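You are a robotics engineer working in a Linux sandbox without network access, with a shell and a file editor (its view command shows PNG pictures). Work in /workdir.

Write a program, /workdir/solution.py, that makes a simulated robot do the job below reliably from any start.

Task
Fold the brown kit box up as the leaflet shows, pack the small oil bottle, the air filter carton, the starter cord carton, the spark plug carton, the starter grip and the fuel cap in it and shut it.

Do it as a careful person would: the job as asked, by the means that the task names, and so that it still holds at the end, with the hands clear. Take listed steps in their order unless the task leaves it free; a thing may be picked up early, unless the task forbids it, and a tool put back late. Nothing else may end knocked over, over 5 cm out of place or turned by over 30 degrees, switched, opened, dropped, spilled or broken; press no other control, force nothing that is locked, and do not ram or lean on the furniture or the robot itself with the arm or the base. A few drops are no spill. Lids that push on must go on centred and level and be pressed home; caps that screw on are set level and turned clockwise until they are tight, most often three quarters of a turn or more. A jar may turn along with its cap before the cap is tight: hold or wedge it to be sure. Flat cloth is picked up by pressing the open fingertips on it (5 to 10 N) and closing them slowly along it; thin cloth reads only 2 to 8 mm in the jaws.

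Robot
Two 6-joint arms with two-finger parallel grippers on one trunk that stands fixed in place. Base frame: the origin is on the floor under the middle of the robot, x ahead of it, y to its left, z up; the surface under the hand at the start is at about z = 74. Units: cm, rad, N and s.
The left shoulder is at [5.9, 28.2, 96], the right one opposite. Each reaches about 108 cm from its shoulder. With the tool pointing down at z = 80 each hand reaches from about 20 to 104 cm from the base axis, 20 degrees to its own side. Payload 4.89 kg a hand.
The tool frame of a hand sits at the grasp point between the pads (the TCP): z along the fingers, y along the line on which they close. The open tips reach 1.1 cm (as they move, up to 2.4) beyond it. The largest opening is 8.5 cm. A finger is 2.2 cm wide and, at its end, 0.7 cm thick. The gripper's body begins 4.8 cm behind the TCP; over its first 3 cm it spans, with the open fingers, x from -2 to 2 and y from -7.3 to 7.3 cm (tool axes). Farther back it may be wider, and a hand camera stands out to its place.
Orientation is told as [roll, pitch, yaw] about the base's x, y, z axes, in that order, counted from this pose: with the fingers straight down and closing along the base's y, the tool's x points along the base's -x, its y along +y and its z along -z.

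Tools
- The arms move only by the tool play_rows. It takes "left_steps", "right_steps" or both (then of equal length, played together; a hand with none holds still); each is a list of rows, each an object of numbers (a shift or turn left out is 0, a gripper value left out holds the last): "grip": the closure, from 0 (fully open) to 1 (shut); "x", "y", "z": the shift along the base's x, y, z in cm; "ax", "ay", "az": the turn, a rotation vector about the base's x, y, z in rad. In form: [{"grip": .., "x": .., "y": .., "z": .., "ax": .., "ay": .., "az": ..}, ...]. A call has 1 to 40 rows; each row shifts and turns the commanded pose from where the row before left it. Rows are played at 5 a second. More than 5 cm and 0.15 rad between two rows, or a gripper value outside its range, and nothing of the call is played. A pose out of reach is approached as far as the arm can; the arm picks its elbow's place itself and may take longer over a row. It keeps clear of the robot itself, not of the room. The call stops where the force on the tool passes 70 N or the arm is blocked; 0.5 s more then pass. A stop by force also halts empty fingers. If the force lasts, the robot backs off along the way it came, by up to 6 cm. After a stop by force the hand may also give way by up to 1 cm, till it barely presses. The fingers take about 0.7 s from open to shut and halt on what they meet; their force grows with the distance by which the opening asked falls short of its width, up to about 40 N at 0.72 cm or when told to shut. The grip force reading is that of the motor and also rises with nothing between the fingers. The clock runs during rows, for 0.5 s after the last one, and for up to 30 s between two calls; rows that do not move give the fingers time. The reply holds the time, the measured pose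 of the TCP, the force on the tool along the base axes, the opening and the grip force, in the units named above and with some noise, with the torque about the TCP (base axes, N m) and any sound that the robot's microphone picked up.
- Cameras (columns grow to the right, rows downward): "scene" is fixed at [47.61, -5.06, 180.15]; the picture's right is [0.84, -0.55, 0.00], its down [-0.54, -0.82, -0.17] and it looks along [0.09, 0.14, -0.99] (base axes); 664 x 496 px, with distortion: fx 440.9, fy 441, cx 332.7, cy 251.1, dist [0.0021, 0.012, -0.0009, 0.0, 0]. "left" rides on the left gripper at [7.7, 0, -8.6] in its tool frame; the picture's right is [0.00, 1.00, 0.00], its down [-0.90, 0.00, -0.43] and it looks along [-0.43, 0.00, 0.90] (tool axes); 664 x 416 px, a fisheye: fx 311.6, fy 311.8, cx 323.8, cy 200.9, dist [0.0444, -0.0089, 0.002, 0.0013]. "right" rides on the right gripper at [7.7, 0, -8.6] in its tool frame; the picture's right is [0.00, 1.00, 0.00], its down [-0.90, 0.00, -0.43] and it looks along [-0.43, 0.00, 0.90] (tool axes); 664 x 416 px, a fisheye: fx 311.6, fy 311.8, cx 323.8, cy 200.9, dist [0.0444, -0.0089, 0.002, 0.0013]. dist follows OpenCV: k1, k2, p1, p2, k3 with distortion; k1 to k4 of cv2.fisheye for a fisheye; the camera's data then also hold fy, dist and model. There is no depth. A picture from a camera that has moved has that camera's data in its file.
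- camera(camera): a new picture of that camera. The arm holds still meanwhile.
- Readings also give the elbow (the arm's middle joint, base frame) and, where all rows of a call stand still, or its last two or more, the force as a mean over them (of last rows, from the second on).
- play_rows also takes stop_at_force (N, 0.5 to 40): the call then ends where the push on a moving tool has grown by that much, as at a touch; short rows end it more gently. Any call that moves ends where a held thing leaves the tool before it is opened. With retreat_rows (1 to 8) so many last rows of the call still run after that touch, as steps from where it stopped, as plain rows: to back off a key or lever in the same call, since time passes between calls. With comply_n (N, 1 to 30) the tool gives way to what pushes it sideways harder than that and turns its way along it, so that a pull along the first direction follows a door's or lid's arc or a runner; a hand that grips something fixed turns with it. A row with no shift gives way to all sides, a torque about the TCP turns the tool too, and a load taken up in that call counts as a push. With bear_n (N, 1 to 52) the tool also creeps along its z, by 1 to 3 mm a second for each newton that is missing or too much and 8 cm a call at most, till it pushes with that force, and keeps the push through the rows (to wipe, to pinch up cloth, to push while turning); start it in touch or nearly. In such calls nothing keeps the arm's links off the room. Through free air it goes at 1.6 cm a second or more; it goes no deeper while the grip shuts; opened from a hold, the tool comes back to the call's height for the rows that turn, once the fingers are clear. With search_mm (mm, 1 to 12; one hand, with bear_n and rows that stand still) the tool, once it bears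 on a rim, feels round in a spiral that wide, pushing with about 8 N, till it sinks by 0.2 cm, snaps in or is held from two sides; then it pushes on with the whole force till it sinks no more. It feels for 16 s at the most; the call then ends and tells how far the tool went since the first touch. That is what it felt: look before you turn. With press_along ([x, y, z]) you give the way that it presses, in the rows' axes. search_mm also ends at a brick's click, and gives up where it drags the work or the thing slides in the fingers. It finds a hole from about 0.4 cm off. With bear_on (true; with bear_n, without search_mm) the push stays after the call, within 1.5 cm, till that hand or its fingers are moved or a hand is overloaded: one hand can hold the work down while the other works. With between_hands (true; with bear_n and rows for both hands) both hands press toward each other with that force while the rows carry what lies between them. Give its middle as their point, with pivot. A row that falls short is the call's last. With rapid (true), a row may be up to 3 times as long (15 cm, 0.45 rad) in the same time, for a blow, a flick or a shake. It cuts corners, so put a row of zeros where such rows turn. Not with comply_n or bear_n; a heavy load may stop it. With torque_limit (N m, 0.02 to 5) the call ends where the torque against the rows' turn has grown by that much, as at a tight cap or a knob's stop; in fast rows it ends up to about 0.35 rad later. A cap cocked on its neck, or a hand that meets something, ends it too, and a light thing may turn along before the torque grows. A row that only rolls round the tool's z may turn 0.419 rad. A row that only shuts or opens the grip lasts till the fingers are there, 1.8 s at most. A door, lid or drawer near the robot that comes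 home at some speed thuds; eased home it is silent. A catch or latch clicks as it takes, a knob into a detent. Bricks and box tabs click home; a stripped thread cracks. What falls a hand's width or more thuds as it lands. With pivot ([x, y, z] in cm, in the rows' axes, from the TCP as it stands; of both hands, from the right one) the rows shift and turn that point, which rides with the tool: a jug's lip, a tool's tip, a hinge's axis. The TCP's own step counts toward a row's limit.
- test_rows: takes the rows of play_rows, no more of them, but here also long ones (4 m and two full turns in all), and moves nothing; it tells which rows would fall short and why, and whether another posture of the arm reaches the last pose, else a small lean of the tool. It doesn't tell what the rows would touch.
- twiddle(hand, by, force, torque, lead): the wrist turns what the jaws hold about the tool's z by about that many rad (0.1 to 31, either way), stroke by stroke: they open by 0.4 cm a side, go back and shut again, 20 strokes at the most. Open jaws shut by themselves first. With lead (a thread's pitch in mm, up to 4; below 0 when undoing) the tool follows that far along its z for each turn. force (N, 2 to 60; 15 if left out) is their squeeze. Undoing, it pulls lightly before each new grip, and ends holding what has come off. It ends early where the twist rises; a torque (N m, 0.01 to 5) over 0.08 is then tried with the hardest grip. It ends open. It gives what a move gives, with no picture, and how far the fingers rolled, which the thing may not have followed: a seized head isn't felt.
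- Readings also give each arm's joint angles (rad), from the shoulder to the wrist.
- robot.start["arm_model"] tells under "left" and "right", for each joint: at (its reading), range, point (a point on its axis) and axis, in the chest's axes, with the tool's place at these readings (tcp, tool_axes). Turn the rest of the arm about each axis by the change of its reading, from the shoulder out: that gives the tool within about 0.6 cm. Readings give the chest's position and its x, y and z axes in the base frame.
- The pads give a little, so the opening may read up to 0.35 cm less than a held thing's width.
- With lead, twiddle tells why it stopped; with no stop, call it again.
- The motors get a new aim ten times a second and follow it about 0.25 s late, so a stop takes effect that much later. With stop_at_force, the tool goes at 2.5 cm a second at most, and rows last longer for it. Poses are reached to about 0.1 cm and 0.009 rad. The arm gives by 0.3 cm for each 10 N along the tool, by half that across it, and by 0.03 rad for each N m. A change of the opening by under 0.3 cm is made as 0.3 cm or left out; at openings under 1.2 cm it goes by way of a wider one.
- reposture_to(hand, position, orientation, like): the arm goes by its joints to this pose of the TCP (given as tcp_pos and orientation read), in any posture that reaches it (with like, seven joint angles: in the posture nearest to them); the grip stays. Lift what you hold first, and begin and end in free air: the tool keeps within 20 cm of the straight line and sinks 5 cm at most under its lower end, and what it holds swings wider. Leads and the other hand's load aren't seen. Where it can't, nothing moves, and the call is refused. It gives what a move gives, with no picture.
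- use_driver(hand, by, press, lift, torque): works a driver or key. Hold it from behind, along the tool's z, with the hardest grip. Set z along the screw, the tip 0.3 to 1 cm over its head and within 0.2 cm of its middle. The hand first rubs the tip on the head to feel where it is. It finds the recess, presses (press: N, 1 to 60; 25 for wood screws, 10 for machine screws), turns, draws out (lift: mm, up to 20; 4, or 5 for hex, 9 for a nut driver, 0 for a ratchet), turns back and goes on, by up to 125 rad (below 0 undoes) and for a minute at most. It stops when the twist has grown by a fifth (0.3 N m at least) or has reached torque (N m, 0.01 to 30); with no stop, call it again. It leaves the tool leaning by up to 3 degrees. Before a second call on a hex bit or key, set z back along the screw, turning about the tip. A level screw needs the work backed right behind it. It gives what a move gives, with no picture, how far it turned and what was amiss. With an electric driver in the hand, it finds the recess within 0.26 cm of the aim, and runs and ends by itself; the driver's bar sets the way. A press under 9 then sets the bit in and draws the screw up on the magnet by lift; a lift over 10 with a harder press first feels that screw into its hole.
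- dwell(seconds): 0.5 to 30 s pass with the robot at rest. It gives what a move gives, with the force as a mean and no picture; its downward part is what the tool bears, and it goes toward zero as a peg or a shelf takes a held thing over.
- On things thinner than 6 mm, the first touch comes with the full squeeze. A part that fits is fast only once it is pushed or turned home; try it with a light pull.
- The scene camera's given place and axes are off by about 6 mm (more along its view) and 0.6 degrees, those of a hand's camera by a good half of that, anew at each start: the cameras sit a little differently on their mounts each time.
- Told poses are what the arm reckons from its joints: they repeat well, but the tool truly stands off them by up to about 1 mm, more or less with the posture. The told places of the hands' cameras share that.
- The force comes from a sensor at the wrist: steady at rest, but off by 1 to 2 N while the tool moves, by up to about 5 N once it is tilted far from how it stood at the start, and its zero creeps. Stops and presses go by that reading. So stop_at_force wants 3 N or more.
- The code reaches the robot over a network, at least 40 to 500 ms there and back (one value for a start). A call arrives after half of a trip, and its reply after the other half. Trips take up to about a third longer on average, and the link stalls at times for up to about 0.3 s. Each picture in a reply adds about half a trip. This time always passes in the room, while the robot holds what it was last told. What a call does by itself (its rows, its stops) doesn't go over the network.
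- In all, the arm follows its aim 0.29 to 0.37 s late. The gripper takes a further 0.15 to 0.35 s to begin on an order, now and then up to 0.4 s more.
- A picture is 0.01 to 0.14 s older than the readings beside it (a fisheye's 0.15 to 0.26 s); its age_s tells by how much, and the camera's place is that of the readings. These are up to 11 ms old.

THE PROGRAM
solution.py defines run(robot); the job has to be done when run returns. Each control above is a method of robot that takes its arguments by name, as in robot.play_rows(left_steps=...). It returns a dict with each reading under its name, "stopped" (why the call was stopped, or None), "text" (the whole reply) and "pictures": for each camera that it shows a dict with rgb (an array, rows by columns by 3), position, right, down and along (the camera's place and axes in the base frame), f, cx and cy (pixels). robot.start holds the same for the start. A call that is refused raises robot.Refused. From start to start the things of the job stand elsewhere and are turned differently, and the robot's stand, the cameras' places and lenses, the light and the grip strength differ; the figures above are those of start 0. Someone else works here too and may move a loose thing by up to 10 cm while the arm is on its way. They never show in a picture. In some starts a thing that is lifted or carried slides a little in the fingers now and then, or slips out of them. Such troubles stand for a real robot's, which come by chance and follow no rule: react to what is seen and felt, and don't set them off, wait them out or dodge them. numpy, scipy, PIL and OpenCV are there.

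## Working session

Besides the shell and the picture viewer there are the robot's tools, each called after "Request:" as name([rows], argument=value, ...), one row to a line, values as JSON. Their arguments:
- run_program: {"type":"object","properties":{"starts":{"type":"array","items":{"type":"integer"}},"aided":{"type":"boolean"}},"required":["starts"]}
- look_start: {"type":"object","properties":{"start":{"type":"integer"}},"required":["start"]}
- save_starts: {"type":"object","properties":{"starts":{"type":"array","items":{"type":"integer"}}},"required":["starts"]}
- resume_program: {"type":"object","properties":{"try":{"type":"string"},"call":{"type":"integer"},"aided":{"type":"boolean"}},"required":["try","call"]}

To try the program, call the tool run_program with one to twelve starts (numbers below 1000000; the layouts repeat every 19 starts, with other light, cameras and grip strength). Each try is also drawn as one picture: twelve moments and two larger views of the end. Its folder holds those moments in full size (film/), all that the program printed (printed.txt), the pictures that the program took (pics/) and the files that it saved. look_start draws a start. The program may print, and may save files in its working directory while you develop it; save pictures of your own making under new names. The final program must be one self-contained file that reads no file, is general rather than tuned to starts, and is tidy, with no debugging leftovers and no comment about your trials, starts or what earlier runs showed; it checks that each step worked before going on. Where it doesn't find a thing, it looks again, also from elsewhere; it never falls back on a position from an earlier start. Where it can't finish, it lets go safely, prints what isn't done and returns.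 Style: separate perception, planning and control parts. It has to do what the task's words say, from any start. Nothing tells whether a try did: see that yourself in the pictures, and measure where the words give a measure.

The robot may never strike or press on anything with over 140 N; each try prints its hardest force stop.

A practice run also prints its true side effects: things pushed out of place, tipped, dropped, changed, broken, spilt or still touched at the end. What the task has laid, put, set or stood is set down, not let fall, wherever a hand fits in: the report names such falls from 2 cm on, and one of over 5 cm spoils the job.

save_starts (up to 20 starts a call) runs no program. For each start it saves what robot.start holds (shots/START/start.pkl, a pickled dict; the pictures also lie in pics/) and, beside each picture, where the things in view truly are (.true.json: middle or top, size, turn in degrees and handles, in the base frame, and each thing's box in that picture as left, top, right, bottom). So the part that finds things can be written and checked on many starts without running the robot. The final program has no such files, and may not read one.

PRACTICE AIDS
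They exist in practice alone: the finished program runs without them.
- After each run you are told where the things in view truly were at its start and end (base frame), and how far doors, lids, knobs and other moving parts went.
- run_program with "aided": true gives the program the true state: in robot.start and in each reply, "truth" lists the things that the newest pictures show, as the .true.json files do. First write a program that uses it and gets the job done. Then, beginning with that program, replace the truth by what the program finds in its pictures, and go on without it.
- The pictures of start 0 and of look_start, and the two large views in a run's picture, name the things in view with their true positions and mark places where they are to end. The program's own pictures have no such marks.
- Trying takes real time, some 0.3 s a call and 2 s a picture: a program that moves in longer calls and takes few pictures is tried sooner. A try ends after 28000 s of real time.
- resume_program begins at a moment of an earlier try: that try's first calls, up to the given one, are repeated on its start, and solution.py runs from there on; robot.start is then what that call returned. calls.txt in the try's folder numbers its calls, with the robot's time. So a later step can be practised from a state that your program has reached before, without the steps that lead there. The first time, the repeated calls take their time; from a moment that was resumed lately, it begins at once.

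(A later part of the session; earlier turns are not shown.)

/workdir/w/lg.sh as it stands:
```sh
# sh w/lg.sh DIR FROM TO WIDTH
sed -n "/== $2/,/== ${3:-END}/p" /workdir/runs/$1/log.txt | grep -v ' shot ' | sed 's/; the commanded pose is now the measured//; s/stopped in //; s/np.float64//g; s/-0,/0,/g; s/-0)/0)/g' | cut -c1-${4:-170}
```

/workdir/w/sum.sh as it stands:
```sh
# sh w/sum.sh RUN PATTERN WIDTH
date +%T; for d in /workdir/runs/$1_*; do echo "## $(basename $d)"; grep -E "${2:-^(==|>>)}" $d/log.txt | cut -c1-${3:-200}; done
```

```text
truly, parts that move: brown kit box left lid wing turns from 90 (shut) to 0 (open) degrees: 0 at the start, 0 to 166.1 on the way, 94.9 at the end; brown kit box lid flap turns from 90 (shut) to 0 (open) degrees: 0 at the start, 0 to 125 on the way, 92 at the end; brown kit box lid turns from 90 (shut) to 0 (open) degrees: 0 at the start, -0.4 to 84.3 on the way, 84.3 at the end; brown kit box left back ear turns from 90 (shut) to 0 (open) degrees: 0 at the start, -60.8 to 159.9 on the way, 89.4 at the end; brown kit box inner wall turns from 90 (shut) to 0 (open) degrees: -0 at the start, -0 to 108.8 on the way, 86.3 at the end; brown kit box wall top turns from 90 (shut) to 0 (open) degrees: -0 at the start, -0 to 96.9 on the way, 92.9 at the end; brown kit box front wall turns from 90 (shut) to 0 (open) degrees: -0 at the start, -0.1 to 90.2 on the way, 89.4 at the end; brown kit box right front ear turns from 90 (shut) to 0 (open) degrees: -0 at the start, -60.7 to 157.3 on the way, 89.6 at the end
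The box is folded, packed and shut.

start 9: the program ran to its end; ended at 462 s after 156 calls; force stops 0; side effects: none; picture: runs/045_start9/film.png
truly, at the start (base frame, cm): brown kit box middle [75.9, 3.4, 74.1], turned -169.0 degrees; small oil bottle middle [102.8, -32.1, 75.0], turned -74.0 degrees; brown kit box inside top [75.9, 3.2, 74.3], turned -169.0 degrees; air filter carton middle [67.9, 34.6, 75.0], turned -171.0 degrees; starter cord carton middle [94.5, 47.8, 75.0], turned 85.0 degrees; spark plug carton middle [79.7, 36.7, 75.1], turned 48.0 degrees; starter grip middle [63.6, -37.9, 74.9], turned 40.0 degrees; fuel cap middle [60.2, -19.4, 75.0], turned 80.0 degrees; brown kit box right lid wing middle [67.8, -19.7, 74.1], turned to 0.0 degrees (shut 90.0, open 0.0); brown kit box lid flap middle [81.5, -26.8, 74.1], turned to 0.0 degrees (shut 90.0, open 0.0); brown kit box right back ear middle [64.9, -9.5, 74.1], turned to 0.0 degrees (shut 90.0, open 0.0); brown kit box lid middle [79.7, -17.2, 74.1], turned to 0.0 degrees (shut 90.0, open 0.0); brown kit box back wall middle [77.9, -7.2, 74.1], turned to -0.0 degrees (shut 90.0, open 0.0); brown kit box inner wall middle [72.9, 19.5, 74.1], turned to -0.0 degrees (shut 90.0, open 0.0); brown kit box right side middle [62.9, 1.0, 74.1], turned to 0.0 degrees (shut 90.0, open 0.0); brown kit box wall top middle [73.4, 16.8, 74.1], turned to -0.0 degrees (shut 90.0, open 0.0)
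truly, at the end (base frame, cm): brown kit box middle [70.1, 3.7, 74.1], turned -178.0 degrees; small oil bottle middle [104.6, -31.7, 75.0], turned -79.0 degrees; brown kit box inside top [70.1, 3.5, 74.3], turned -178.0 degrees; air filter carton middle [67.9, 34.6, 75.0], turned -171.0 degrees; starter cord carton middle [94.5, 47.8, 75.0], turned 85.0 degrees; spark plug carton middle [79.7, 36.7, 75.1], turned 48.0 degrees; starter grip middle [63.6, -37.9, 74.9], turned 40.0 degrees; fuel cap middle [74.5, -38.0, 75.1], turned 81.0 degrees; brown kit box left lid wing middle [80.8, -14.0, 82.8], turned to 96.5 degrees (shut 90.0, open 0.0); brown kit box lid flap middle [71.2, -21.9, 87.2], turned to 50.2 degrees (shut 90.0, open 0.0); brown kit box wall top middle [69.7, 11.5, 79.3], turned to 90.2 degrees (shut 90.0, open 0.0); brown kit box lid middle [70.9, -15.2, 81.0], turned to -0.4 degrees (shut 90.0, open 0.0); brown kit box front wall middle [69.7, 11.9, 76.7], turned to 89.4 degrees (shut 90.0, open 0.0); brown kit box inner wall middle [69.8, 11.2, 76.7], turned to 89.0 degrees (shut 90.0, open 0.0); brown kit box left back ear middle [78.2, -3.9, 76.7], turned to 88.6 degrees (shut 90.0, open 0.0); primer tin middle [116.8, -64.9, 79.9], turned -105.0 degrees
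truly, parts that move: brown kit box right lid wing turns from 90 (shut) to 0 (open) degrees: 0 at the start, 0 to 171.4 on the way, 99.5 at the end; brown kit box lid flap turns from 90 (shut) to 0 (open) degrees: 0 at the start, 0 to 54.5 on the way, 50.2 at the end; brown kit box right back ear turns from 90 (shut) to 0 (open) degrees: 0 at the start, -42.7 to 157.5 on the way, 88.1 at the end; brown kit box lid turns from 90 (shut) to 0 (open) degrees: 0 at the start, -0.4 to 0.2 on the way, -0.4 at the end; brown kit box back wall turns from 90 (shut) to 0 (open) degrees: -0 at the start, -0.1 to 82.6 on the way, 32.8 at the end; brown kit box inner wall turns from 90 (shut) to 0 (open) degrees: -0 at the start, -0 to 109 on the way, 89 at the end; brown kit box right side turns from 90 (shut) to 0 (open) degrees: 0 at the start, 0 to 150.5 on the way, 89.2 at the end; brown kit box wall top turns from 90 (shut) to 0 (open) degrees: -0 at the start, -0 to 97.7 on the way, 90.2 at the end
Stopped because the oil bottle could not be gripped. Not done: packing, shutting the lid.

start 11: the program ran to its end; ended at 659 s after 272 calls; force stops 0; side effects: none; picture: runs/045_start11/film.png
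truly, at the start (base frame, cm): brown kit box middle [62.7, -1.5, 74.1], turned -162.0 degrees; small oil bottle middle [45.6, -18.7, 75.0], turned 130.0 degrees; brown kit box inside top [62.7, -1.6, 74.3], turned -162.0 degrees; air filter carton middle [59.0, 36.5, 75.0], turned 88.0 degrees; starter cord carton middle [75.5, 36.8, 75.0], turned -27.0 degrees; spark plug carton middle [55.1, 26.1, 75.1], turned -26.0 degrees; starter grip middle [46.4, -29.5, 74.9], turned 95.0 degrees; fuel cap middle [57.2, -43.9, 75.0], turned -56.0 degrees; brown kit box inner wall middle [57.5, 14.2, 74.1], turned to -0.0 degrees (shut 90.0, open 0.0); brown kit box wall top middle [58.4, 11.5, 74.1], turned to -0.0 degrees (shut 90.0, open 0.0); brown kit box front wall middle [59.3, 8.7, 74.1], turned to -0.0 degrees (shut 90.0, open 0.0); brown kit box right lid wing middle [57.8, -25.5, 74.1], turned to 0.0 degrees (shut 90.0, open 0.0); brown kit box right front ear middle [46.8, 4.6, 74.1], turned to -0.0 degrees (shut 90.0, open 0.0); brown kit box right back ear middle [53.5, -15.7, 74.1], turned to 0.0 degrees (shut 90.0, open 0.0); brown kit box left front ear middle [71.8, 12.9, 74.1], turned to -0.0 degrees (shut 90.0, open 0.0); brown kit box lid middle [69.2, -21.3, 74.1], turned to 0.0 degrees (shut 90.0, open 0.0)
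truly, at the end (base frame, cm): brown kit box wall top middle [54.1, 8.3, 79.2], turned to 94.8 degrees (shut 90.0, open 0.0); brown kit box lid middle [54.2, -0.3, 79.2], turned to 92.5 degrees (shut 90.0, open 0.0); brown kit box lid flap middle [54.1, 7.4, 77.1], turned to 87.2 degrees (shut 90.0, open 0.0); brown kit box front wall middle [54.1, 8.6, 76.7], turned to 89.5 degrees (shut 90.0, open 0.0); brown kit box inner wall middle [54.1, 7.9, 76.7], turned to 84.4 degrees (shut 90.0, open 0.0); brown kit box back wall middle [54.2, -7.9, 76.7], turned to 87.5 degrees (shut 90.0, open 0.0); brown kit box right side middle [43.5, 0.4, 76.7], turned to 89.8 degrees (shut 90.0, open 0.0); brown kit box left side middle [64.8, 0.4, 76.7], turned to 89.8 degrees (shut 90.0, open 0.0); box leaflet middle [93.4, -1.0, 87.3], turned -77.0 degrees
truly, parts that move: brown kit box inner wall turns from 90 (shut) to 0 (open) degrees: -0 at the start, -0 to 108.9 on the way, 84.4 at the end; brown kit box wall top turns from 90 (shut) to 0 (open) degrees: -0 at the start, -0.1 to 97.7 on the way, 94.8 at the end; brown kit box front wall turns from 90 (shut) to 0 (open) degrees: -0 at the start, -0.1 to 90.5 on the way, 89.5 at the end; brown kit box right lid wing turns from 90 (shut) to 0 (open) degrees: 0 at the start, 0 to 171.6 on the way, 99.2 at the end; brown kit box right front ear turns from 90 (shut) to 0 (open) degrees: -0 at the start, -48.8 to 156.8 on the way, 89.6 at the end; brown kit box right back ear turns from 90 (shut) to 0 (open) degrees: 0 at the start, -48.7 to 159.3 on the way, 89.5 at the end; brown kit box left front ear turns from 90 (shut) to 0 (open) degrees: -0 at the start, -64.7 to 156.7 on the way, 89.6 at the end; brown kit box lid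 turns from 90 (shut) to 0 (open) degrees: 0 at the start, -0.4 to 92.5 on the way, 92.5 at the end
The box is folded, packed and shut.

start 13: the program ran to its end; ended at 554 s after 238 calls; force stops 0; side effects: none; picture: runs/045_start13/film.png
truly, at the start (base frame, cm): brown kit box middle [55.4, 10.7, 74.1], turned 169.0 degrees; small oil bottle middle [66.2, -25.4, 75.0], turned -119.0 degrees; brown kit box inside top [55.3, 10.6, 74.3], turned 169.0 degrees; air filter carton middle [61.3, 36.6, 75.0], turned 173.0 degrees; starter cord carton middle [78.8, 43.3, 75.0], turned 60.0 degrees; spark plug carton middle [51.5, 37.2, 75.1], turned 164.0 degrees; starter grip middle [82.2, -32.2, 74.9], turned -67.0 degrees; fuel cap middle [57.7, -36.4, 75.0], turned 24.0 degrees; brown kit box lid flap middle [49.3, -19.3, 74.1], turned to 0.0 degrees (shut 90.0, open 0.0); brown kit box lid middle [51.2, -9.8, 74.1], turned to 0.0 degrees (shut 90.0, open 0.0); brown kit box left lid wing middle [63.1, -12.5, 74.1], turned to 0.0 degrees (shut 90.0, open 0.0); brown kit box inner wall middle [58.7, 26.9, 74.1], turned to -0.0 degrees (shut 90.0, open 0.0); brown kit box wall top middle [58.1, 24.1, 74.1], turned to -0.0 degrees (shut 90.0, open 0.0); brown kit box front wall middle [57.5, 21.3, 74.1], turned to -0.0 degrees (shut 90.0, open 0.0); brown kit box right front ear middle [44.6, 23.9, 74.1], turned to -0.0 degrees (shut 90.0, open 0.0); brown kit box back wall middle [53.2, 0.2, 74.1], turned to -0.0 degrees (shut 90.0, open 0.0)
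truly, at the end (base frame, cm): brown kit box wall top middle [54.0, 15.8, 79.2], turned to 91.5 degrees (shut 90.0, open 0.0); brown kit box lid middle [54.1, 7.4, 79.1], turned to 92.4 degrees (shut 90.0, open 0.0); brown kit box lid flap middle [54.0, 15.1, 76.9], turned to 87.5 degrees (shut 90.0, open 0.0); brown kit box front wall middle [53.9, 16.2, 76.7], turned to 89.4 degrees (shut 90.0, open 0.0); brown kit box inner wall middle [54.0, 15.5, 76.7], turned to 87.7 degrees (shut 90.0, open 0.0); brown kit box back wall middle [54.2, -0.2, 76.7], turned to 88.6 degrees (shut 90.0, open 0.0); brown kit box right lid wing middle [44.2, 7.5, 77.2], turned to 97.7 degrees (shut 90.0, open 0.0); brown kit box left side middle [64.8, 8.2, 76.7], turned to 89.4 degrees (shut 90.0, open 0.0); brown kit box right side middle [43.4, 7.8, 76.7], turned to 89.4 degrees (shut 90.0, open 0.0); box leaflet middle [88.9, 2.2, 87.3], turned -97.0 degrees
truly, parts that move: brown kit box lid flap turns from 90 (shut) to 0 (open) degrees: 0 at the start, 0 to 120.6 on the way, 87.5 at the end; brown kit box lid turns from 90 (shut) to 0 (open) degrees: 0 at the start, -0.4 to 92.4 on the way, 92.4 at the end; brown kit box left lid wing turns from 90 (shut) to 0 (open) degrees: 0 at the start, 0 to 165.4 on the way, 95.5 at the end; brown kit box inner wall turns from 90 (shut) to 0 (open) degrees: -0 at the start, -0 to 108.8 on the way, 87.7 at the end; brown kit box wall top turns from 90 (shut) to 0 (open) degrees: -0 at the start, -0 to 97.4 on the way, 91.5 at the end; brown kit box front wall turns from 90 (shut) to 0 (open) degrees: -0 at the start, -0.1 to 90.5 on the way, 89.4 at the end; brown kit box right front ear turns from 90 (shut) to 0 (open) degrees: -0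 at the start, -49.8 to 158.8 on the way, 89.6 at the end; brown kit box back wall turns from 90 (shut) to 0 (open) degrees: -0 at the start, -0.1 to 90.5 on the way, 88.6 at the end
The box is folded, packed and shut.

start 15: the program ran to its end; ended at 580 s after 237 calls; force stops 0; side effects: none; picture: runs/045_start15/film.png
truly, at the start (base frame, cm): brown kit box middle [55.2, -2.7, 74.1], turned -168.0 degrees; small oil bottle middle [41.1, -27.2, 75.0], turned 154.0 degrees; brown kit box inside top [55.2, -2.8, 74.3], turned -168.0 degrees; air filter carton middle [42.8, 35.9, 75.0], turned 148.0 degrees; starter cord carton middle [64.4, 40.8, 75.0], turned 111.0 degrees; spark plug carton middle [53.7, 35.1, 75.1], turned 10.0 degrees; starter grip middle [48.6, -43.2, 74.9], turned 166.0 degrees; fuel cap middle [40.9, -38.2, 75.0], turned -31.0 degrees; brown kit box lid middle [59.6, -23.1, 74.1], turned to 0.0 degrees (shut 90.0, open 0.0); brown kit box back wall middle [57.5, -13.1, 74.1], turned to -0.0 degrees (shut 90.0, open 0.0); brown kit box left lid wing middle [71.6, -20.8, 74.1], turned to 0.0 degrees (shut 90.0, open 0.0); brown kit box lid flap middle [61.7, -32.6, 74.1], turned to 0.0 degrees (shut 90.0, open 0.0); brown kit box right lid wing middle [47.8, -26.0, 74.1], turned to 0.0 degrees (shut 90.0, open 0.0); brown kit box left back ear middle [70.4, -10.3, 74.1], turned to 0.0 degrees (shut 90.0, open 0.0); brown kit box right back ear middle [44.6, -15.9, 74.1], turned to 0.0 degrees (shut 90.0, open 0.0); brown kit box left side middle [68.1, 0.2, 74.1], turned to 0.0 degrees (shut 90.0, open 0.0)
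truly, at the end (base frame, cm): brown kit box middle [50.1, -0.5, 74.1], turned -177.0 degrees; brown kit box wall top middle [49.8, 7.3, 79.2], turned to 92.2 degrees (shut 90.0, open 0.0); brown kit box lid middle [50.2, -1.2, 79.2], turned to 93.0 degrees (shut 90.0, open 0.0); brown kit box lid flap middle [49.8, 6.5, 77.0], turned to 86.7 degrees (shut 90.0, open 0.0); brown kit box front wall middle [49.8, 7.6, 76.7], turned to 89.4 degrees (shut 90.0, open 0.0); brown kit box inner wall middle [49.8, 6.9, 76.7], turned to 87.0 degrees (shut 90.0, open 0.0); brown kit box back wall middle [50.5, -8.8, 76.7], turned to 87.6 degrees (shut 90.0, open 0.0); brown kit box right lid wing middle [40.3, -1.4, 77.2], turned to 98.5 degrees (shut 90.0, open 0.0); brown kit box right side middle [39.5, -1.0, 76.7], turned to 89.5 degrees (shut 90.0, open 0.0); brown kit box left side middle [60.8, 0.0, 76.7], turned to 90.0 degrees (shut 90.0, open 0.0); box leaflet middle [84.6, 0.1, 87.3], turned -89.0 degrees
truly, parts that move: brown kit box lid turns from 90 (shut) to 0 (open) degrees: 0 at the start, -0.5 to 93 on the way, 93 at the end; brown kit box back wall turns from 90 (shut) to 0 (open) degrees: -0 at the start, -0.1 to 90.5 on the way, 87.6 at the end; brown kit box left lid wing turns from 90 (shut) to 0 (open) degrees: 0 at the start, 0 to 165.8 on the way, 95.7 at the end; brown kit box lid flap turns from 90 (shut) to 0 (open) degrees: 0 at the start, 0 to 119.9 on the way, 86.7 at the end; brown kit box right lid wing turns from 90 (shut) to 0 (open) degrees: 0 at the start, 0 to 171.5 on the way, 98.5 at the end; brown kit box left back ear turns from 90 (shut) to 0 (open) degrees: 0 at the start, -62.7 to 158.2 on the way, 89.5 at the end; brown kit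 box right back ear turns from 90 (shut) to 0 (open) degrees: 0 at the start, -54.7 to 156.6 on the way, 89.4 at the end; brown kit box left side turns from 90 (shut) to 0 (open) degrees: 0 at the start, 0 to 156.2 on the way, 90 at the end
The box is folded, packed and shut.

start 17: the program ran to its end; ended at 592 s after 257 calls; force stops 0; side effects: none; picture: runs/045_start17/film.png
truly, at the start (base frame, cm): brown kit box middle [74.3, -5.8, 74.1], turned -164.0 degrees; small oil bottle middle [75.1, -48.9, 75.0], turned -97.0 degrees; brown kit box inside top [74.3, -6.0, 74.3], turned -164.0 degrees; air filter carton middle [87.3, 24.4, 75.0], turned 102.0 degrees; starter cord carton middle [55.8, 32.2, 75.0], turned -1.0 degrees; spark plug carton middle [96.6, 30.0, 75.1], turned 126.0 degrees; starter grip middle [54.5, -26.7, 74.9], turned 87.0 degrees; fuel cap middle [82.2, -42.7, 75.0], turned 102.0 degrees; brown kit box right lid wing middle [68.5, -29.6, 74.1], turned to 0.0 degrees (shut 90.0, open 0.0); brown kit box lid middle [80.1, -25.9, 74.1], turned to 0.0 degrees (shut 90.0, open 0.0); brown kit box lid flap middle [82.8, -35.3, 74.1], turned to 0.0 degrees (shut 90.0, open 0.0); brown kit box right back ear middle [64.6, -19.8, 74.1], turned to 0.0 degrees (shut 90.0, open 0.0); brown kit box back wall middle [77.3, -16.1, 74.1], turned to -0.0 degrees (shut 90.0, open 0.0); brown kit box left lid wing middle [91.9, -22.9, 74.1], turned to 0.0 degrees (shut 90.0, open 0.0); brown kit box right side middle [61.6, -9.5, 74.1], turned to 0.0 degrees (shut 90.0, open 0.0); brown kit box left back ear middle [89.9, -12.4, 74.1], turned to 0.0 degrees (shut 90.0, open 0.0)
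truly, at the end (base frame, cm): brown kit box middle [65.0, -1.3, 74.1], turned -178.0 degrees; brown kit box wall top middle [64.8, 6.6, 79.2], turned to 93.1 degrees (shut 90.0, open 0.0); brown kit box lid middle [65.1, -2.0, 79.3], turned to 92.4 degrees (shut 90.0, open 0.0); brown kit box lid flap middle [64.8, 5.7, 77.1], turned to 87.3 degrees (shut 90.0, open 0.0); brown kit box front wall middle [64.7, 6.9, 76.7], turned to 89.5 degrees (shut 90.0, open 0.0); brown kit box inner wall middle [64.8, 6.2, 76.7], turned to 86.1 degrees (shut 90.0, open 0.0); brown kit box back wall middle [65.3, -9.6, 76.7], turned to 87.5 degrees (shut 90.0, open 0.0); brown kit box right lid wing middle [55.1, -2.0, 77.3], turned to 97.4 degrees (shut 90.0, open 0.0); brown kit box left side middle [75.7, -0.9, 76.7], turned to 89.6 degrees (shut 90.0, open 0.0); brown kit box right side middle [54.4, -1.7, 76.7], turned to 89.6 degrees (shut 90.0, open 0.0)
truly, parts that move: brown kit box right lid wing turns from 90 (shut) to 0 (open) degrees: 0 at the start, 0 to 169.9 on the way, 97.4 at the end; brown kit box lid turns from 90 (shut) to 0 (open) degrees: 0 at the start, -0.4 to 92.4 on the way, 92.4 at the end; brown kit box lid flap turns from 90 (shut) to 0 (open) degrees: 0 at the start, 0 to 119.4 on the way, 87.3 at the end; brown kit box right back ear turns from 90 (shut) to 0 (open) degrees: 0 at the start, -52.4 to 158.4 on the way, 89.4 at the end; brown kit box back wall turns from 90 (shut) to 0 (open) degrees: -0 at the start, -0.1 to 90.5 on the way, 87.5 at the end; brown kit box left lid wing turns from 90 (shut) to 0 (open) degrees: 0 at the start, 0 to 162.7 on the way, 93.8 at the end; brown kit box right side turns from 90 (shut) to 0 (open) degrees: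 0 at the start, 0 to 153.1 on the way, 89.6 at the end; brown kit box left back ear turns from 90 (shut) to 0 (open) degrees: 0 at the start, -33.6 to 158.3 on the way, 89.4 at the end
The box is folded, packed and shut.
```

```bash
cd /workdir && sh w/sum.sh 045 '^(== (parts|FAIL|END)|>> (shut|front|open .*\[-?1|find.*NONE))|!!.*(stopped|left the)' 190 | grep -v 'as was asked' | sed 's/; the commanded pose is now the measured//' | cut -c1-190
```

```text
11:07:21
## 045_start0
#37  75s L(-2.1,-11.1,9.5) F(0,-0,-0) g8.5/0 R(19.8,12.1,9.5) F(-1,-1,-1) g8.5/0 !! stopped in row 3 (left hand): the held thing left the tool o box=(
#43  90s L(-2.2,-9.2,9.4) F(0,-0,-0) g8.5/0 R(15.3,17.7,9.4) F(-0,0,-1) g8.5/0 !! stopped in row 3 (left hand): the held thing left the tool o box=(64
#49  102s L(-1.1,-9.1,9.5) F(0,-0,-0) g8.5/0 R(5.3,22.3,9.5) F(-0,0,-0) g8.5/0 !! stopped in row 3 (left hand): the held thing left the tool o box=(63
#99  264s L(-0.2,-6.7,3.9) F(0,2,2) g3.0/2 !! stopped in row 30 (left hand): the held thing left the tool  iw=52 wt=98 fw=90 lfe=92 rfe=91
>> front 2 1.0 1.0
#255  614s L(-0.1,-10.4,9.3) F(-0,-1,1) g0.0/32 !! stopped in row 5 (right hand): the held thing left the tool  lid=82 bw=88 lf=94 lbe=90 rbe=90 box=(
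>> shut [np.float64(1.0), np.float64(1.0)]
== END t 624 lfe=90 rbe=90 rlw=99 iw=90 wt=89 rs=89 fw=89 ls=89 box=(64.3, 7.2, 74.1, -179.0, 0) lid=91 rfe=90 lf=89 bw=90 llw=94 lbe=90
== parts oil[-4.7, 3.2, 1.3] filt[6.3, 2.6, 1.3] cord[-5.9, -2.8, 1.3] plug[1.5, -2.1, 1.4] star[5.8, -3.1, 1.2] fuel[-1.9, -2.4, 1.3]
## 045_start1
#25  52s L(11.6,-9.5,9.4) F(-0,1,0) g8.5/0 R(14.0,22.4,9.5) F(0,-0,-1) g8.5/0 !! stopped in row 3 (left hand): the held thing left the tool o box=(58.
>> front 2 1.0 1.0
#235  602s L(0.1,-10.4,9.4) F(1,-1,1) g0.0/20 !! stopped in row 5 (right hand): the held thing left the tool  lid=82 bw=88 lf=94 lbe=90 rbe=90
>> shut [np.float64(1.0), np.float64(1.0)]
== END t 612 lf=86 rlw=100 lid=93 llw=95 iw=85 bw=88 rbe=90 wt=94 box=(59.3, 8.2, 74.1, -179.0, 0) fw=90 lfe=90 rfe=90 rs=90 ls=90 lbe=90
== parts oil[-4.8, 3.0, 1.3] filt[6.0, 2.6, 1.3] cord[-6.1, -2.9, 1.3] plug[1.7, -2.1, 1.4] star[5.9, -3.0, 1.2] fuel[-1.8, -2.4, 1.3]
## 045_start11
#49  102s L(6.3,-13.2,9.3) F(1,1,0) g8.5/0 R(18.4,16.5,9.4) F(0,1,0) g8.5/0 !! stopped in row 3 (left hand): the held thing left the tool o box=(54.6,
#55  114s L(0.2,-10.3,8.6) F(-0,0,0) g8.5/0 R(4.1,21.4,8.5) F(1,-0,-0) g8.5/0 !! stopped in row 3 (right hand): the held thing left the tool  box=(53.
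#65  134s R(11.8,1.6,2.3) F(2,1,-1) g7.0/1 !! stopped in row 3 (right hand): the held thing left the tool  rs=7 box=(54.1, -0.2, 74.2, -180.0, 0)
>> front 2 1.0 1.0
#265  648s L(0.0,-10.0,8.9) F(1,-0,-1) g0.0/34 !! stopped in row 5 (right hand): the held thing left the tool  bw=89 lf=94 lid=82 lbe=90 rbe=90 box=(5
>> shut [np.float64(1.0), np.float64(1.0)]
== END t 658 iw=84 wt=95 fw=90 rlw=99 rfe=90 rbe=90 lfe=90 lid=92 box=(54.2, 0.4, 74.1, -180.0, 0) lf=87 bw=88 llw=96 rs=90 ls=90 lbe=90
== parts oil[-4.7, 2.9, 1.3] filt[6.3, 2.5, 1.3] cord[-5.9, -2.9, 1.3] plug[1.7, -2.1, 1.4] star[6.0, -3.0, 1.2] fuel[-1.7, -2.5, 1.3]
## 045_start13
#74  203s L(0.0,-6.8,3.8) F(0,0,2) g3.1/3 !! stopped in row 31 (left hand): the held thing left the tool  iw=52 wt=97 fw=90 rfe=91 lfe=90 rbe=87
>> front 2 1.0 1.0
#232  545s R(0.0,4.7,4.9) F(-0,1,2) g8.4/0 !! stopped in row 2 (right hand): the held thing left the tool  bw=90 lid=91 lf=90
>> shut [np.float64(1.0), np.float64(1.0)]
== END t 554 lf=88 lid=92 llw=96 iw=88 wt=92 fw=89 rfe=90 bw=89 box=(54.1, 8.0, 74.1, -179.0, 0) lfe=90 ls=89 lbe=90 rs=89 rlw=98 rbe=90
== parts oil[-4.8, 3.1, 1.3] filt[5.9, 2.8, 1.3] cord[-5.8, -2.8, 1.3] plug[1.7, -1.9, 1.4] star[6.0, -3.2, 1.2] fuel[-2.1, -2.2, 1.3]
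## 045_start15
>> front 2 1.0 1.0
#230  569s L(-0.1,-10.1,9.0) F(1,-1,2) g0.0/17 !! stopped in row 5 (right hand): the held thing left the tool  bw=88 lid=83 lf=93 rbe=90 lbe=90 box=(5
>> shut [np.float64(1.0), np.float64(0.79)]
== END t 579 lid=93 bw=88 llw=96 lf=87 rlw=99 lbe=90 rbe=89 ls=90 box=(50.1, -0.5, 74.1, -177.0, 0) lfe=90 iw=87 wt=92 fw=89 rs=89 rfe=90
== parts oil[-4.5, 3.2, 1.3] filt[6.2, 2.7, 1.3] cord[-6.0, -2.8, 1.3] plug[1.6, -2.1, 1.4] star[6.0, -2.7, 1.2] fuel[-1.9, -2.3, 1.3]
## 045_start17
#74  207s L(-0.1,-6.8,3.8) F(1,1,4) g3.0/3 !! stopped in row 29 (left hand): the held thing left the tool  iw=52 wt=98 fw=90 lfe=92 rfe=91 box=(65.1, 
>> front 2 1.0 1.0
#188  463s L(-13.5,-30.5,11.0) F(0,0,1) g1.5/0 !! stopped in row 5 (left hand): the held thing left the tool o 
#250  582s L(-0.1,-10.1,9.2) F(0,0,-0) g0.0/27 !! stopped in row 5 (right hand): the held thing left the tool  lid=82 bw=88 lf=94 fw=89 lbe=90 rbe=90
>> shut [np.float64(1.0), np.float64(1.0)]
== END t 592 rlw=98 lid=92 lf=87 rbe=89 bw=88 llw=94 rs=90 lbe=89 box=(65.0, -1.3, 74.1, -178.0, 0) iw=86 wt=93 fw=90 lfe=90 rfe=90 ls=90
== parts oil[-4.9, 3.3, 1.3] filt[6.0, 2.5, 1.3] cord[-6.0, -2.9, 1.3] plug[1.5, -2.2, 1.4] star[5.9, -2.9, 1.2] fuel[-2.1, -2.3, 1.3]
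## 045_start2
#17  33s R(-25.6,32.0,7.0) F(-0,-0,-0) g2.9/0 !! stopped in row 6 (right hand): the held thing left the tool  
#36  73s L(10.1,2.8,9.4) F(0,0,-0) g8.5/0 R(-11.1,26.8,9.5) F(0,0,0) g8.5/0 !! stopped in row 3 (right hand): the held thing left the tool  box=(57.4,
>> front 2 1.0 1.0
#177  485s L(0.6,-27.6,11.0) F(1,0,-0) g2.3/0 !! stopped in row 5 (left hand): the held thing left the tool o 
#256  648s L(-0.1,-9.9,8.9) F(-1,2,-0) g0.0/19 !! stopped in row 5 (right hand): the held thing left the tool  lf=94 lid=82 bw=88 lbe=90 box=(59.3, 8.
>> shut [np.float64(1.0), np.float64(1.0)]
== END t 660 rfe=90 rs=90 rbe=90 fw=90 wt=95 iw=84 llw=96 bw=88 box=(59.3, 8.1, 74.1, -179.0, 0) lfe=90 lbe=90 lf=87 lid=93 ls=90 rlw=99
== parts oil[-4.8, 3.2, 1.3] filt[6.3, 2.6, 1.3] cord[-6.0, -2.9, 1.3] plug[1.7, -2.1, 1.4] star[6.0, -2.9, 1.2] fuel[-1.9, -2.2, 1.3]
## 045_start4
#37  74s L(12.2,-8.5,9.5) F(0,-0,-1) g8.5/0 R(12.6,23.4,9.4) F(1,0,0) g8.5/0 !! stopped in row 3 (left hand): the held thing left the tool o box=(54.5
#87  242s L(-0.1,-6.7,3.8) F(0,2,3) g2.9/2 !! stopped in row 30 (left hand): the held thing left the tool  iw=53 wt=98 fw=90 lfe=91 rfe=90
>> front 2 1.0 1.0
#250  628s L(0.0,-10.3,9.2) F(-0,-0,0) g0.0/29 !! stopped in row 5 (right hand): the held thing left the tool  bw=89 lid=82 lf=94 lbe=90 rbe=90
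>> shut [np.float64(1.0), np.float64(1.0)]
== END t 639 lf=87 rlw=99 lid=92 rfe=90 iw=84 wt=95 fw=90 bw=88 box=(54.7, 8.5, 74.1, -179.0, 0) lfe=90 llw=96 ls=90 rs=90 rbe=89 lbe=90
== parts oil[-4.7, 3.2, 1.3] filt[5.8, 2.5, 1.3] cord[-6.1, -2.9, 1.3] plug[1.5, -2.1, 1.4] star[5.9, -2.9, 1.2] fuel[-1.9, -2.4, 1.3]
## 045_start5
#13  27s L(8.6,-7.3,9.4) F(-0,-1,-1) g8.5/0 R(-0.1,23.4,9.4) F(-0,-0,0) g8.5/0 !! stopped in row 3 (left hand): the held thing left the tool o box=(51
#19  39s L(6.2,-8.3,8.6) F(-0,-0,-1) g8.5/0 R(-0.6,23.0,8.6) F(0,-0,0) g8.5/0 !! stopped in row 3 (left hand): the held thing left the tool o box=(50.
#29  60s R(11.9,1.6,2.3) F(2,0,-1) g7.0/1 !! stopped in row 3 (right hand): the held thing left the tool  rs=4 box=(50.6, 2.3, 74.1, 178.0, 0)
#74  216s L(-0.1,-6.8,3.8) F(0,1,3) g2.9/2 !! stopped in row 30 (left hand): the held thing left the tool  iw=53 wt=97 fw=90 rfe=90 lfe=90
>> front 2 1.0 1.0
#160  436s L(-10.8,-22.1,11.0) F(0,-1,-0) g2.3/0 !! stopped in row 11 (left hand): the held thing left the tool  
#242  602s R(-0.0,4.7,5.1) F(-2,1,2) g8.4/1 !! stopped in row 2 (right hand): the held thing left the tool  bw=90 lid=90 lf=90
>> shut [np.float64(1.0), np.float64(0.86)]
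== END t 610 wt=95 fw=90 iw=84 rfe=90 rs=90 lfe=90 llw=97 ls=90 box=(50.7, 2.8, 74.1, 178.0, 0) lbe=90 lid=93 lf=86 bw=88 rlw=100 rbe=90
== parts oil[-4.7, 3.3, 1.3] filt[6.3, 2.5, 1.3] cord[-5.9, -2.6, 1.3] plug[1.7, -2.0, 1.4] star[6.0, -2.9, 1.2] fuel[-1.9, -2.3, 1.3]
## 045_start6
#25  56s L(10.4,23.3,9.4) F(1,-1,0) g8.5/0 R(5.2,-8.4,9.4) F(1,-1,0) g8.5/0 !! stopped in row 3 (left hand): the held thing left the tool o box=(54.7,
>> front 2 1.0 1.0
#231  640s R(-0.0,-9.2,8.3) F(2,-0,0) g0.0/20 !! stopped in row 3 (left hand): the held thing left the tool o lf=92 lid=84 bw=87
>> shut [np.float64(0.6), np.float64(1.0)]
== END t 652 wt=95 fw=90 iw=84 rfe=90 lf=87 lfe=90 llw=100 lid=93 box=(54.9, -8.4, 74.1, -2.0, 0) rs=90 rlw=96 ls=90 bw=88 lbe=90 rbe=90
== parts oil[-4.6, 3.4, 1.3] filt[6.3, 2.8, 1.3] cord[-5.8, -2.8, 1.3] plug[1.7, -2.1, 1.4] star[6.2, -3.1, 1.2] fuel[-1.7, -2.1, 1.3]
## 045_start7
>> front 2 1.0 1.0
#270  680s L(0.2,-10.1,9.1) F(-1,-1,-0) g0.0/18 !! stopped in row 5 (right hand): the held thing left the tool  bw=89 lid=82 lf=94 fw=89 rbe=90 lbe=90
#274  687s L(-0.0,-8.7,15.4) F(-1,-2,0) g0.0/18 R(-0.0,7.3,8.7) F(-2,1,-0) g8.2/0 !! stopped in row 3 (right hand): the held thing left the tool  bw=8
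>> shut [np.float64(1.0), np.float64(0.42)]
== END t 693 llw=95 lf=92 lid=84 lbe=89 iw=86 wt=93 fw=89 rfe=90 box=(54.4, 9.0, 74.1, 180.0, 0) lfe=90 ls=90 rs=90 rbe=89 rlw=99 bw=87
== parts oil[-6.0, 3.9, 1.3] filt[6.1, 2.6, 1.3] cord[-6.0, -2.9, 1.3] plug[1.6, -2.1, 1.4] star[6.0, -2.8, 1.2] fuel[-1.6, -2.3, 1.3]
## 045_start9
#25  57s L(6.4,-10.4,8.7) F(0,0,0) g8.5/0 R(13.4,20.7,8.7) F(0,-0,0) g8.5/0 !! stopped in row 3 (right hand): the held thing left the tool  box=(69.5,
#35  80s R(11.8,1.6,2.4) F(0,-1,0) g6.9/0 !! stopped in row 4 (right hand): the held thing left the tool  box=(70.0, 3.2, 74.1, -177.0, 0)
>> front 2 1.0 1.0
== FAIL pack Trouble('the oil bottle could not be gripped') rlw=100 lf=50 rbe=88 bw=33 iw=89 rs=89 wt=90 box=(70.1, 3.7, 74.1, -178.0, 0) fw=89 rfe=90 lfe=90 llw=96 ls=89 lbe=89
== END t 462 rlw=100 lf=50 rbe=88 bw=33 iw=89 rs=89 wt=90 box=(70.1, 3.7, 74.1, -178.0, 0) fw=89 rfe=90 lfe=90 llw=96 ls=89 lbe=89
== parts oil[-33.2, 36.6, 1.0] filt[1.1, -31.0, 1.0] cord[-25.9, -43.2, 1.0] plug[-10.7, -32.6, 1.1] star[7.9, 41.3, 0.9] fuel[-2.9, 41.8, 1.1]
```

```bash
cd /workdir && sh w/lg.sh 045_start7 shut_lid END 200; sh w/lg.sh 045_start9 pack END 200
```

```text
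== shut_lid call 257 t 648 err(-0.3,0.0,-0.3) llw=96 lf=50 lbe=89 iw=86 wt=93 fw=90 rfe=90 lfe=90 ls=90 rs=90 rbe=88 rlw=100 bw=33
#258  652s L(-0.1,-9.0,27.9) F(0,0,0) g8.5/0 R(-0.1,19.5,27.9) F(-1,0,1) g8.5/0 
>> sharpen True err(-0.0,0.1,-0.3) [1.0]
#261  657s L(0.1,-9.5,7.0) F(1,-2,8) g0.0/17 
#262  666s R(-0.0,6.2,8.1) F(-4,5,2) g8.4/2 lid=48 bw=90 rbe=90
#263  667s R(0.0,5.9,7.1) F(-4,4,2) g8.4/1 lid=60
#264  670s L(0.1,-13.9,10.8) F(0,0,0) g0.0/17 lbe=90
#265  671s L(0.1,-12.7,10.7) F(0,-1,0) g0.0/18 R(0.0,5.6,6.7) F(-3,5,1) g8.3/0 lid=66
#266  673s L(0.1,-7.4,8.2) F(0,-6,0) g0.0/18 lf=112 lid=72 bw=85 rbe=89 lbe=89 box=(54.4, 9.3, 74.1, 180.0, 0)
#267  675s L(0.1,-7.5,8.0) F(0,-5,-2) g0.0/18 R(-0.0,5.4,6.6) F(-1,7,7) g8.5/5 lf=114 lid=75 bw=86
#268  677s L(0.1,-7.5,7.9) F(-1,-5,-4) g0.0/18 R(-0.1,5.2,6.4) F(0,7,10) g8.6/8 lf=118 lid=78
#269  678s L(0.1,-7.5,7.8) F(-1,-6,-6) g0.0/17 R(-0.1,5.1,6.3) F(1,9,11) g8.6/7 lf=125 lid=80
#270  680s L(0.2,-10.1,9.1) F(-1,-1,0) g0.0/18 !! row 5 (right hand): the held thing left the tool  bw=89 lid=82 lf=94 fw=89 rbe=90 lbe=90 box=(54.4, 9.4, 74.1, 180.0, 0)
#271  682s L(-0.0,-12.0,11.0) F(-1,-2,0) g0.0/18 R(-0.0,5.0,5.8) F(-2,4,3) g8.4/2 
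#272  684s R(-0.0,4.6,5.8) F(1,3,20) g8.5/3 bw=90 lf=96 fw=90
#273  686s L(-0.1,-9.2,7.1) F(3,-18,17) g0.0/18 lf=109 lid=84 bw=89 box=(54.4, 9.3, 74.1, 180.0, 0)
#274  687s L(-0.0,-8.7,15.4) F(-1,-2,0) g0.0/18 R(-0.0,7.3,8.7) F(-2,1,0) g8.2/0 !! row 3 (right hand): the held thing left the tool  bw=87 rbe=89 lbe=89 lf=92 rlw=99 fw=89 box=(54.4, 9.0, 74.1, 180.0
#275  688s L(0.0,-8.5,16.0) F(-1,-2,0) g0.0/18 R(0.0,10.7,15.0) F(-2,1,0) g8.2/0 
#276  693s L(-0.0,-9.1,28.0) F(0,0,-1) g8.5/0 R(-0.0,19.5,28.0) F(-1,-1,1) g8.5/0 llw=95
>> sharpen True err(-0.0,0.2,-0.0) [0.75]
>> shut [(1.0), (0.42)]
== END t 693 llw=95 lf=92 lid=84 lbe=89 iw=86 wt=93 fw=89 rfe=90 box=(54.4, 9.0, 74.1, 180.0, 0) lfe=90 ls=90 rs=90 rbe=89 rlw=99 bw=87
== pack call 123 t 386 err(0.2,0.6,0.4) rlw=100 lf=20 rbe=88 bw=33 iw=89 rs=89 wt=90 fw=89 rfe=90 lfe=90 llw=97 ls=89 lbe=89
#124  390s L(0.0,-9.0,28.0) F(0,1,-1) g8.5/0 R(-0.0,19.5,28.0) F(-1,0,0) g8.5/0 lf=50 llw=96 box=(70.1, 3.7, 74.1, -178.0, 0)
>> sharpen True err(-0.1,0.2,0.7) [1.0]
#127  395s L(-3.8,-38.4,24.0) F(0,0,-1) g8.5/0 
#128  400s R(-26.4,36.7,12.6) F(-1,-1,0) g8.5/0 
>> find oil bottle 0.0,-0.1,0/0.96 (array([-30.9 ,  37.14,   1.  ]), -77, 0)
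#130  402s R(-30.0,36.7,6.0) F(-1,-1,0) g5.2/0 
#131  405s R(-29.9,36.7,3.4) F(-1,-1,1) g5.2/0 
#132  408s R(-29.9,36.7,3.8) F(0,0,6) g2.7/6 
#133  412s R(-26.3,36.9,12.7) F(-1,-1,0) g4.6/0 
#134  413s L(-3.9,-38.3,24.0) F(-1,0,-1) g8.5/0 
#135  415s R(-26.4,36.9,12.7) F(-1,-1,1) g8.5/0 
>> find oil bottle 0.0,-0.1,-1/0.96 (array([-31.41,  36.97,   1.  ]), -78, 0)
#137  418s R(-30.4,36.4,6.0) F(0,-1,0) g5.2/0 
#138  420s R(-30.3,36.4,3.4) F(-1,-1,1) g5.2/0 
#139  423s R(-30.3,36.5,3.7) F(-1,-1,4) g3.0/2 
#140  426s R(-26.5,36.7,12.6) F(-1,-1,0) g4.6/0 
#141  428s L(-3.9,-38.3,24.0) F(-1,0,0) g8.5/0 
#142  430s R(-26.5,36.6,12.7) F(-1,-1,1) g8.5/0 
>> find oil bottle 0.1,-0.1,0/0.96 (array([-31.81,  36.89,   1.  ]), -80, 0)
#144  433s R(-30.8,36.4,6.0) F(0,-1,0) g5.2/0 
#145  435s R(-30.9,36.4,3.4) F(-1,-2,1) g5.2/0 
#146  438s R(-30.8,36.4,3.6) F(-1,-1,3) g3.0/1 
#147  441s R(-26.8,36.7,12.6) F(-1,-1,0) g4.6/0 
#148  443s L(-3.9,-38.3,24.0) F(0,0,-1) g8.5/0 
#149  445s R(-26.8,36.6,12.7) F(0,-1,1) g8.5/0 
>> find oil bottle 0.0,-0.1,0/0.96 (array([-32.31,  36.81,   1.  ]), -81, 0)
#151  448s R(-31.2,36.3,6.0) F(0,-1,1) g5.2/0 
#152  450s R(-31.2,36.3,3.5) F(-1,-1,1) g5.2/0 
#153  453s R(-31.2,36.4,3.6) F(-1,-1,3) g3.0/1 
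#154  456s R(-26.9,36.6,12.4) F(-1,-1,0) g4.6/0 
== FAIL pack Trouble('the oil bottle could not be gripped') rlw=100 lf=50 rbe=88 bw=33 iw=89 rs=89 wt=90 box=(70.1, 3.7, 74.1, -178.0, 0) fw=89 rfe=90 lfe=90 llw=96 ls=89 lbe=89
#155  458s L(-3.9,-38.3,24.0) F(0,0,-1) g8.5/0 
#156  462s R(-27.0,36.6,24.0) F(-1,-1,0) g5.6/0 
== END t 462 rlw=100 lf=50 rbe=88 bw=33 iw=89 rs=89 wt=90 box=(70.1, 3.7, 74.1, -178.0, 0) fw=89 rfe=90 lfe=90 llw=96 ls=89 lbe=89
```

```bash
cd /workdir && sh w/lg.sh 045_start7 pack shut_lid 150 | head -48; sh w/sum.sh 045 'inhand' 100 | sed 's/>> inhand //' | awk '{printf "%s | ", $0} /fuel cap.*/{}END{print ""}' | sed 's/## /\n/g; s/planned //g; s/ carton//g; s/  */ /g' | cut -c1-420
```

```text
== pack call 142 t 404 err(0.3,0.4,-0.5) llw=96 lf=20 lbe=89 iw=86 wt=93 fw=90 rfe=90 lfe=90 ls=90 rs=90 rbe=88 rlw=100 bw=33
#143  409s L(-0.0,-8.9,28.1) F(0,0,-1) g8.5/0 R(-0.0,19.6,27.9) F(0,-1,1) g8.5/0 lf=50 box=(54.4, 9.3, 74.1, 180.0, 0)
>> sharpen True err(-0.0,0.1,-0.1) [1.0]
#146  413s L(-1.9,-32.9,24.0) F(0,0,0) g8.5/0 
#147  418s R(-5.2,42.4,12.9) F(0,0,2) g8.5/0 
>> find oil bottle 0.2,0.0,-1/0.96 (array([-5.75, 42.16,  1.  ]), 26, 0)
#149  421s R(-5.4,42.4,5.5) F(0,-1,1) g5.2/0 
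#150  423s R(-5.3,42.4,2.9) F(0,0,2) g5.2/0 
#151  425s R(-5.3,42.4,2.9) F(0,0,2) g3.6/21 
#152  432s R(-3.9,3.0,11.0) F(-1,0,1) g3.6/22 
>> inhand oil bottle [-0.52  0.06  1.85] planned -0.7 tilt 0
#154  434s R(-3.8,3.1,6.1) F(-1,0,0) g3.6/22 
#155  436s R(-3.8,3.0,3.2) F(-1,0,2) g3.6/21 !! row 9 (right hand): the force on the tool changed by as much as was asked; the commanded  
#156  439s R(-3.8,3.0,3.2) F(0,0,2) g4.3/0 
#157  440s R(-3.8,3.1,12.0) F(-1,0,1) g4.3/0 
#158  442s R(-3.8,3.1,15.0) F(0,0,1) g8.5/0 
#160  447s R(-0.0,19.5,27.9) F(0,-1,1) g8.5/0 
>> sharpen True err(0.1,0.1,-0.4) [0.91]
>> find oil bottle -1.7,0.0,0/0.86 (array([-4.41,  3.12,  1.3 ]), 0, 0)
#162  448s L(-1.8,-32.7,24.0) F(0,0,0) g8.5/0 
#163  453s R(-3.3,3.1,13.1) F(-1,0,1) g8.5/0 
>> find oil bottle -1.6,0.0,0/0.86 (array([-4.41,  3.12,  1.3 ]), 0, 0)
#165  456s R(-3.5,3.0,5.7) F(0,0,1) g5.2/0 
#166  458s R(-3.5,3.1,3.1) F(0,0,1) g5.2/0 
#167  460s R(-3.5,3.1,3.2) F(-1,-1,2) g3.6/21 
#168  462s R(-5.2,3.0,11.0) F(0,0,1) g3.6/21 
>> inhand oil bottle [-0.95  0.05  1.7 ] planned 0.7 tilt 0
#170  464s R(-5.2,3.0,6.2) F(-1,0,1) g3.6/22 
#171  467s R(-5.2,3.1,3.2) F(0,-1,1) g3.6/21 !! row 9 (right hand): the force on the tool changed by as much as was asked; the commanded  
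#172  469s R(-5.2,3.1,3.2) F(0,-1,1) g4.3/0 
#173  471s R(-5.2,3.1,12.0) F(-1,0,0) g4.3/0 
#174  473s R(-5.3,3.0,15.0) F(-1,0,1) g8.5/0 
#176  477s R(0.0,19.5,28.0) F(0,-1,1) g8.5/0 
>> sharpen True err(0.0,0.0,-0.3) [1.0]
>> find oil bottle -1.7,-0.0,0/0.84 (array([-6.06,  3.03,  1.3 ]), 0, 0)
#178  481s R(-2.3,51.3,24.0) F(0,-1,1) g8.5/0 
#179  485s L(9.6,-32.2,12.7) F(0,0,0) g8.5/0 
>> find air filter carton 0.1,0.0,0/0.96 (array([  9.45, -32.28,   1.  ]), -9, 0)
#181  487s L(9.4,-32.4,5.2) F(0,0,0) g5.8/0 
#182  489s L(9.4,-32.3,2.8) F(0,0,0) g5.8/0 
#183  492s L(9.4,-32.3,2.8) F(0,0,0) g4.2/21 
#184  497s L(6.2,2.6,11.0) F(0,0,0) g4.2/21 
>> inhand air filter carton [0.05 0.09 2.16] planned -0.0 tilt 1
#186  499s L(6.2,2.6,6.1) F(0,0,0) g4.2/21 
#187  501s L(6.1,2.6,3.6) F(0,0,1) g4.2/21 !! row 8 (left hand): the force on the tool changed by as much as was asked; the commanded p 
#188  504s L(6.1,2.6,3.6) F(0,0,0) g4.9/0 
#189  505s L(6.2,2.6,12.0) F(0,0,0) g4.9/0 
#190  507s L(6.2,2.6,15.0) F(0,0,0) g8.5/0 
11:08:38 | 
045_start0 | oil bottle [ 0.62 -0. 1.83] 0.7 tilt 0 | fuel cap [ 0.01 -0.01 1.71] 0.0 tilt 0 | oil bottle [0.59 0.06 1.8 ] 0.7 tilt 0 | air filter [ 0.19 -0.02 1.77] 0.0 tilt 0 | starter cord [0.09 0.03 1.86] -0.0 tilt 0 | spark plug [ 0.02 -0.04 1.84] -0.0 tilt 0 | starter grip [-0.16 -0.09 2.05] -0.0 tilt 0 | fuel cap [-0.11 0.01 1.71] 0.0 tilt 0 | 
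045_start1 | oil bottle [ 0.57 -0.03 1.8 ] 0.7 tilt 0 | oil bottle [0.62 0.02 2.18] 0.7 tilt 0 | air filter [-0.04 -0. 1.66] -0.0 tilt 0 | starter cord [0.11 0.01 1.8 ] -0.0 tilt 0 | spark plug [0.07 0.02 1.85] 0.0 tilt 0 | starter grip [-0.08 -0.04 1.94] 0.0 tilt 0 | fuel cap [-0.09 0.03 1.74] 0.0 tilt 0 | 
045_start11 | oil bottle [0.62 0.03 1.75] 0.7 tilt 0 | spark plug [-0.06 -0.03 1.77] -0.0 tilt 0 | starter grip [0.05 0.04 1.99] 0.0 tilt 0 | oil bottle [0.65 0.01 1.83] 0.7 tilt 0 | air filter [ 0.1 -0.01 1.74] -0.0 tilt 0 | starter cord [ 0.03 -0.03 1.89] -0.0 tilt 0 | spark plug [ 0.01 -0. 1.74] -0.0 tilt 0 | starter grip [-0.02 0.05 2. ] 0.0 tilt 0 | fuel cap [ 0.03 -0.02 1.7 ] 0.0 tilt 0 | 
045_start13 | oil bottle [ 0.42 -0.06 1.83] 0.7 tilt 0 | oil bottle [0.52 0.04 1.85] 0.7 tilt 0 | air filter [ 0.02 -0.04 2.04] -0.0 tilt 0 | starter cord [ 0.15 -0.04 1.82] -0.0 tilt 0 | spark plug [-0. -0.01 1.83] -0.0 tilt 0 | starter grip [-0.31 -0.05 2.24] -0.0 tilt 0 | fuel cap [-0.2 0.03 1.67] 0.0 tilt 0 | 
045_start15 | oil bottle [ 0.77 -0.03 1.79] 0.7 tilt 0 | oil bottle [ 0.8 -0.03 1.88] 0.7 tilt 0 | air filter [ 0.17 -0.01 1.78] -0.0 tilt 1 | starter cord [0.17 0.02 1.87] -0.0 tilt 0 | spark plug [0.07 0.07 1.8 ] 0.0 tilt 0 | starter grip [-0.04 0.02 2.03] -0.0 tilt 0 | fuel cap [ 0.06 -0.08 1.73] 0.0 tilt 0 | 
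045_start17 | starter grip [-0.15 -0.05 1.92] 0.0 tilt 0 | oil bottle [ 0.61 -0.03 1.8 ] 0.7 tilt 0 | air filter [0.06 0.03 1.8 ] -0.0 tilt 0 | starter cord [0.22 0.01 1.77] 0.0 tilt 0 | spark plug [-0. 0.03 1.85] -0.0 tilt 4 | spark plug [ 0.27 -0.07 1.76] -0.0 tilt 0 | starter grip [-0.1 -0.05 1.98] 0.0 tilt 0 | fuel cap [0.02 0.07 1.68] 0.0 tilt 0 | 
045_start2 | oil bottle [ 0.49 -0.02 1.77] 0.7 tilt 0 | oil bottle [ 0.48 -0.04 1.83] 0.7 tilt 0 | air filter [ 0.16 -0.02 1.74] 0.0 tilt 0 | starter cord [0.06 0. 1.86] -0.0 tilt 0 | spark plug [ 0.05 -0.01 1.86] -0.0 tilt 0 | starter grip [ 0.01 -0.05 1.95] -0.0 tilt 0 | fuel cap [-0.04 -0.01 1.7 ] 0.0 tilt 1 | 
045_start4 | starter cord [0.06 0.02 1.89] 0.0 tilt 0 | spark plug [ 0.04 -0.01 1.93] -0.0 tilt 0 | oil bottle [0.67 0.02 1.83] 0.7 tilt 0 | air filter [-0.11 0.02 1.77] -0.0 tilt 0 | starter cord [ 0.17 -0. 1.87] 0.0 tilt 0 | spark plug [-0.03 0.01 1.85] -0.0 tilt 0 | starter grip [ 0.05 -0.04 1.9 ] 0.0 tilt 0 | fuel cap [ 0.11 -0.04 1.69] 0.0 tilt 0 | 
045_start5 | oil bottle [ 0.59 -0.05 1.83] 0.7 tilt 0 | air filter [ 0.08 -0.03 1.71] -0.0 tilt 1 | starter cord [0.02 0. 1.86] 0.0 tilt 0 | spark plug [ 0.09 -0.03 1.78] -0.0 tilt 0 | starter grip [-0.08 0.01 2.32] -0.0 tilt 0 | fuel cap [-0.01 -0.07 1.74] 0.0 tilt 0 | 
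045_start6 | oil bottle [0.61 0. 1.78] 0.7 tilt 0 | oil bottle [0.6 0.06 1.71] 0.7 tilt 0 | air filter [ 0.12 -0.05 1.7 ] -0.0 tilt 0 | starter cord [0.06 0.02 1.82] -0.0 tilt 0 | spark plug [ 0.06 -0.04 1.82] -0.0 tilt 0 | starter grip [ 0.02 -0. 1.86] -0.0 tilt 0 | fuel cap [ 0.07 -0. 1.75] 0.0 tilt 0 | 
045_start7 | oil bottle [-0.55 0.14 1.78] -0.7 tilt 0 | starter grip [0.08 0.01 1.99] 0.0 tilt 0 | fuel cap [-0.03 0.08 1.69] 0.0 tilt 1 | oil bottle [-0.52 0.06 1.85] -0.7 tilt 0 | oil bottle [-0.95 0.05 1.7 ] 0.7 tilt 0 | air filter [0.05 0.09 2.16] -0.0 tilt 1 | starter cord [0.15 0.1 1.89] -0.0 tilt 0 | spark plug [0.16 0.01 1.84] 0.0 tilt 0 | starter grip [0.18 0.12 2.39] 0.0 tilt 0 | fuel cap [ 0.17 -0.06 1.7 ]
045_start9 | fuel cap [0.13 0.02 1.7 ] 0.0 tilt 0 | 
```

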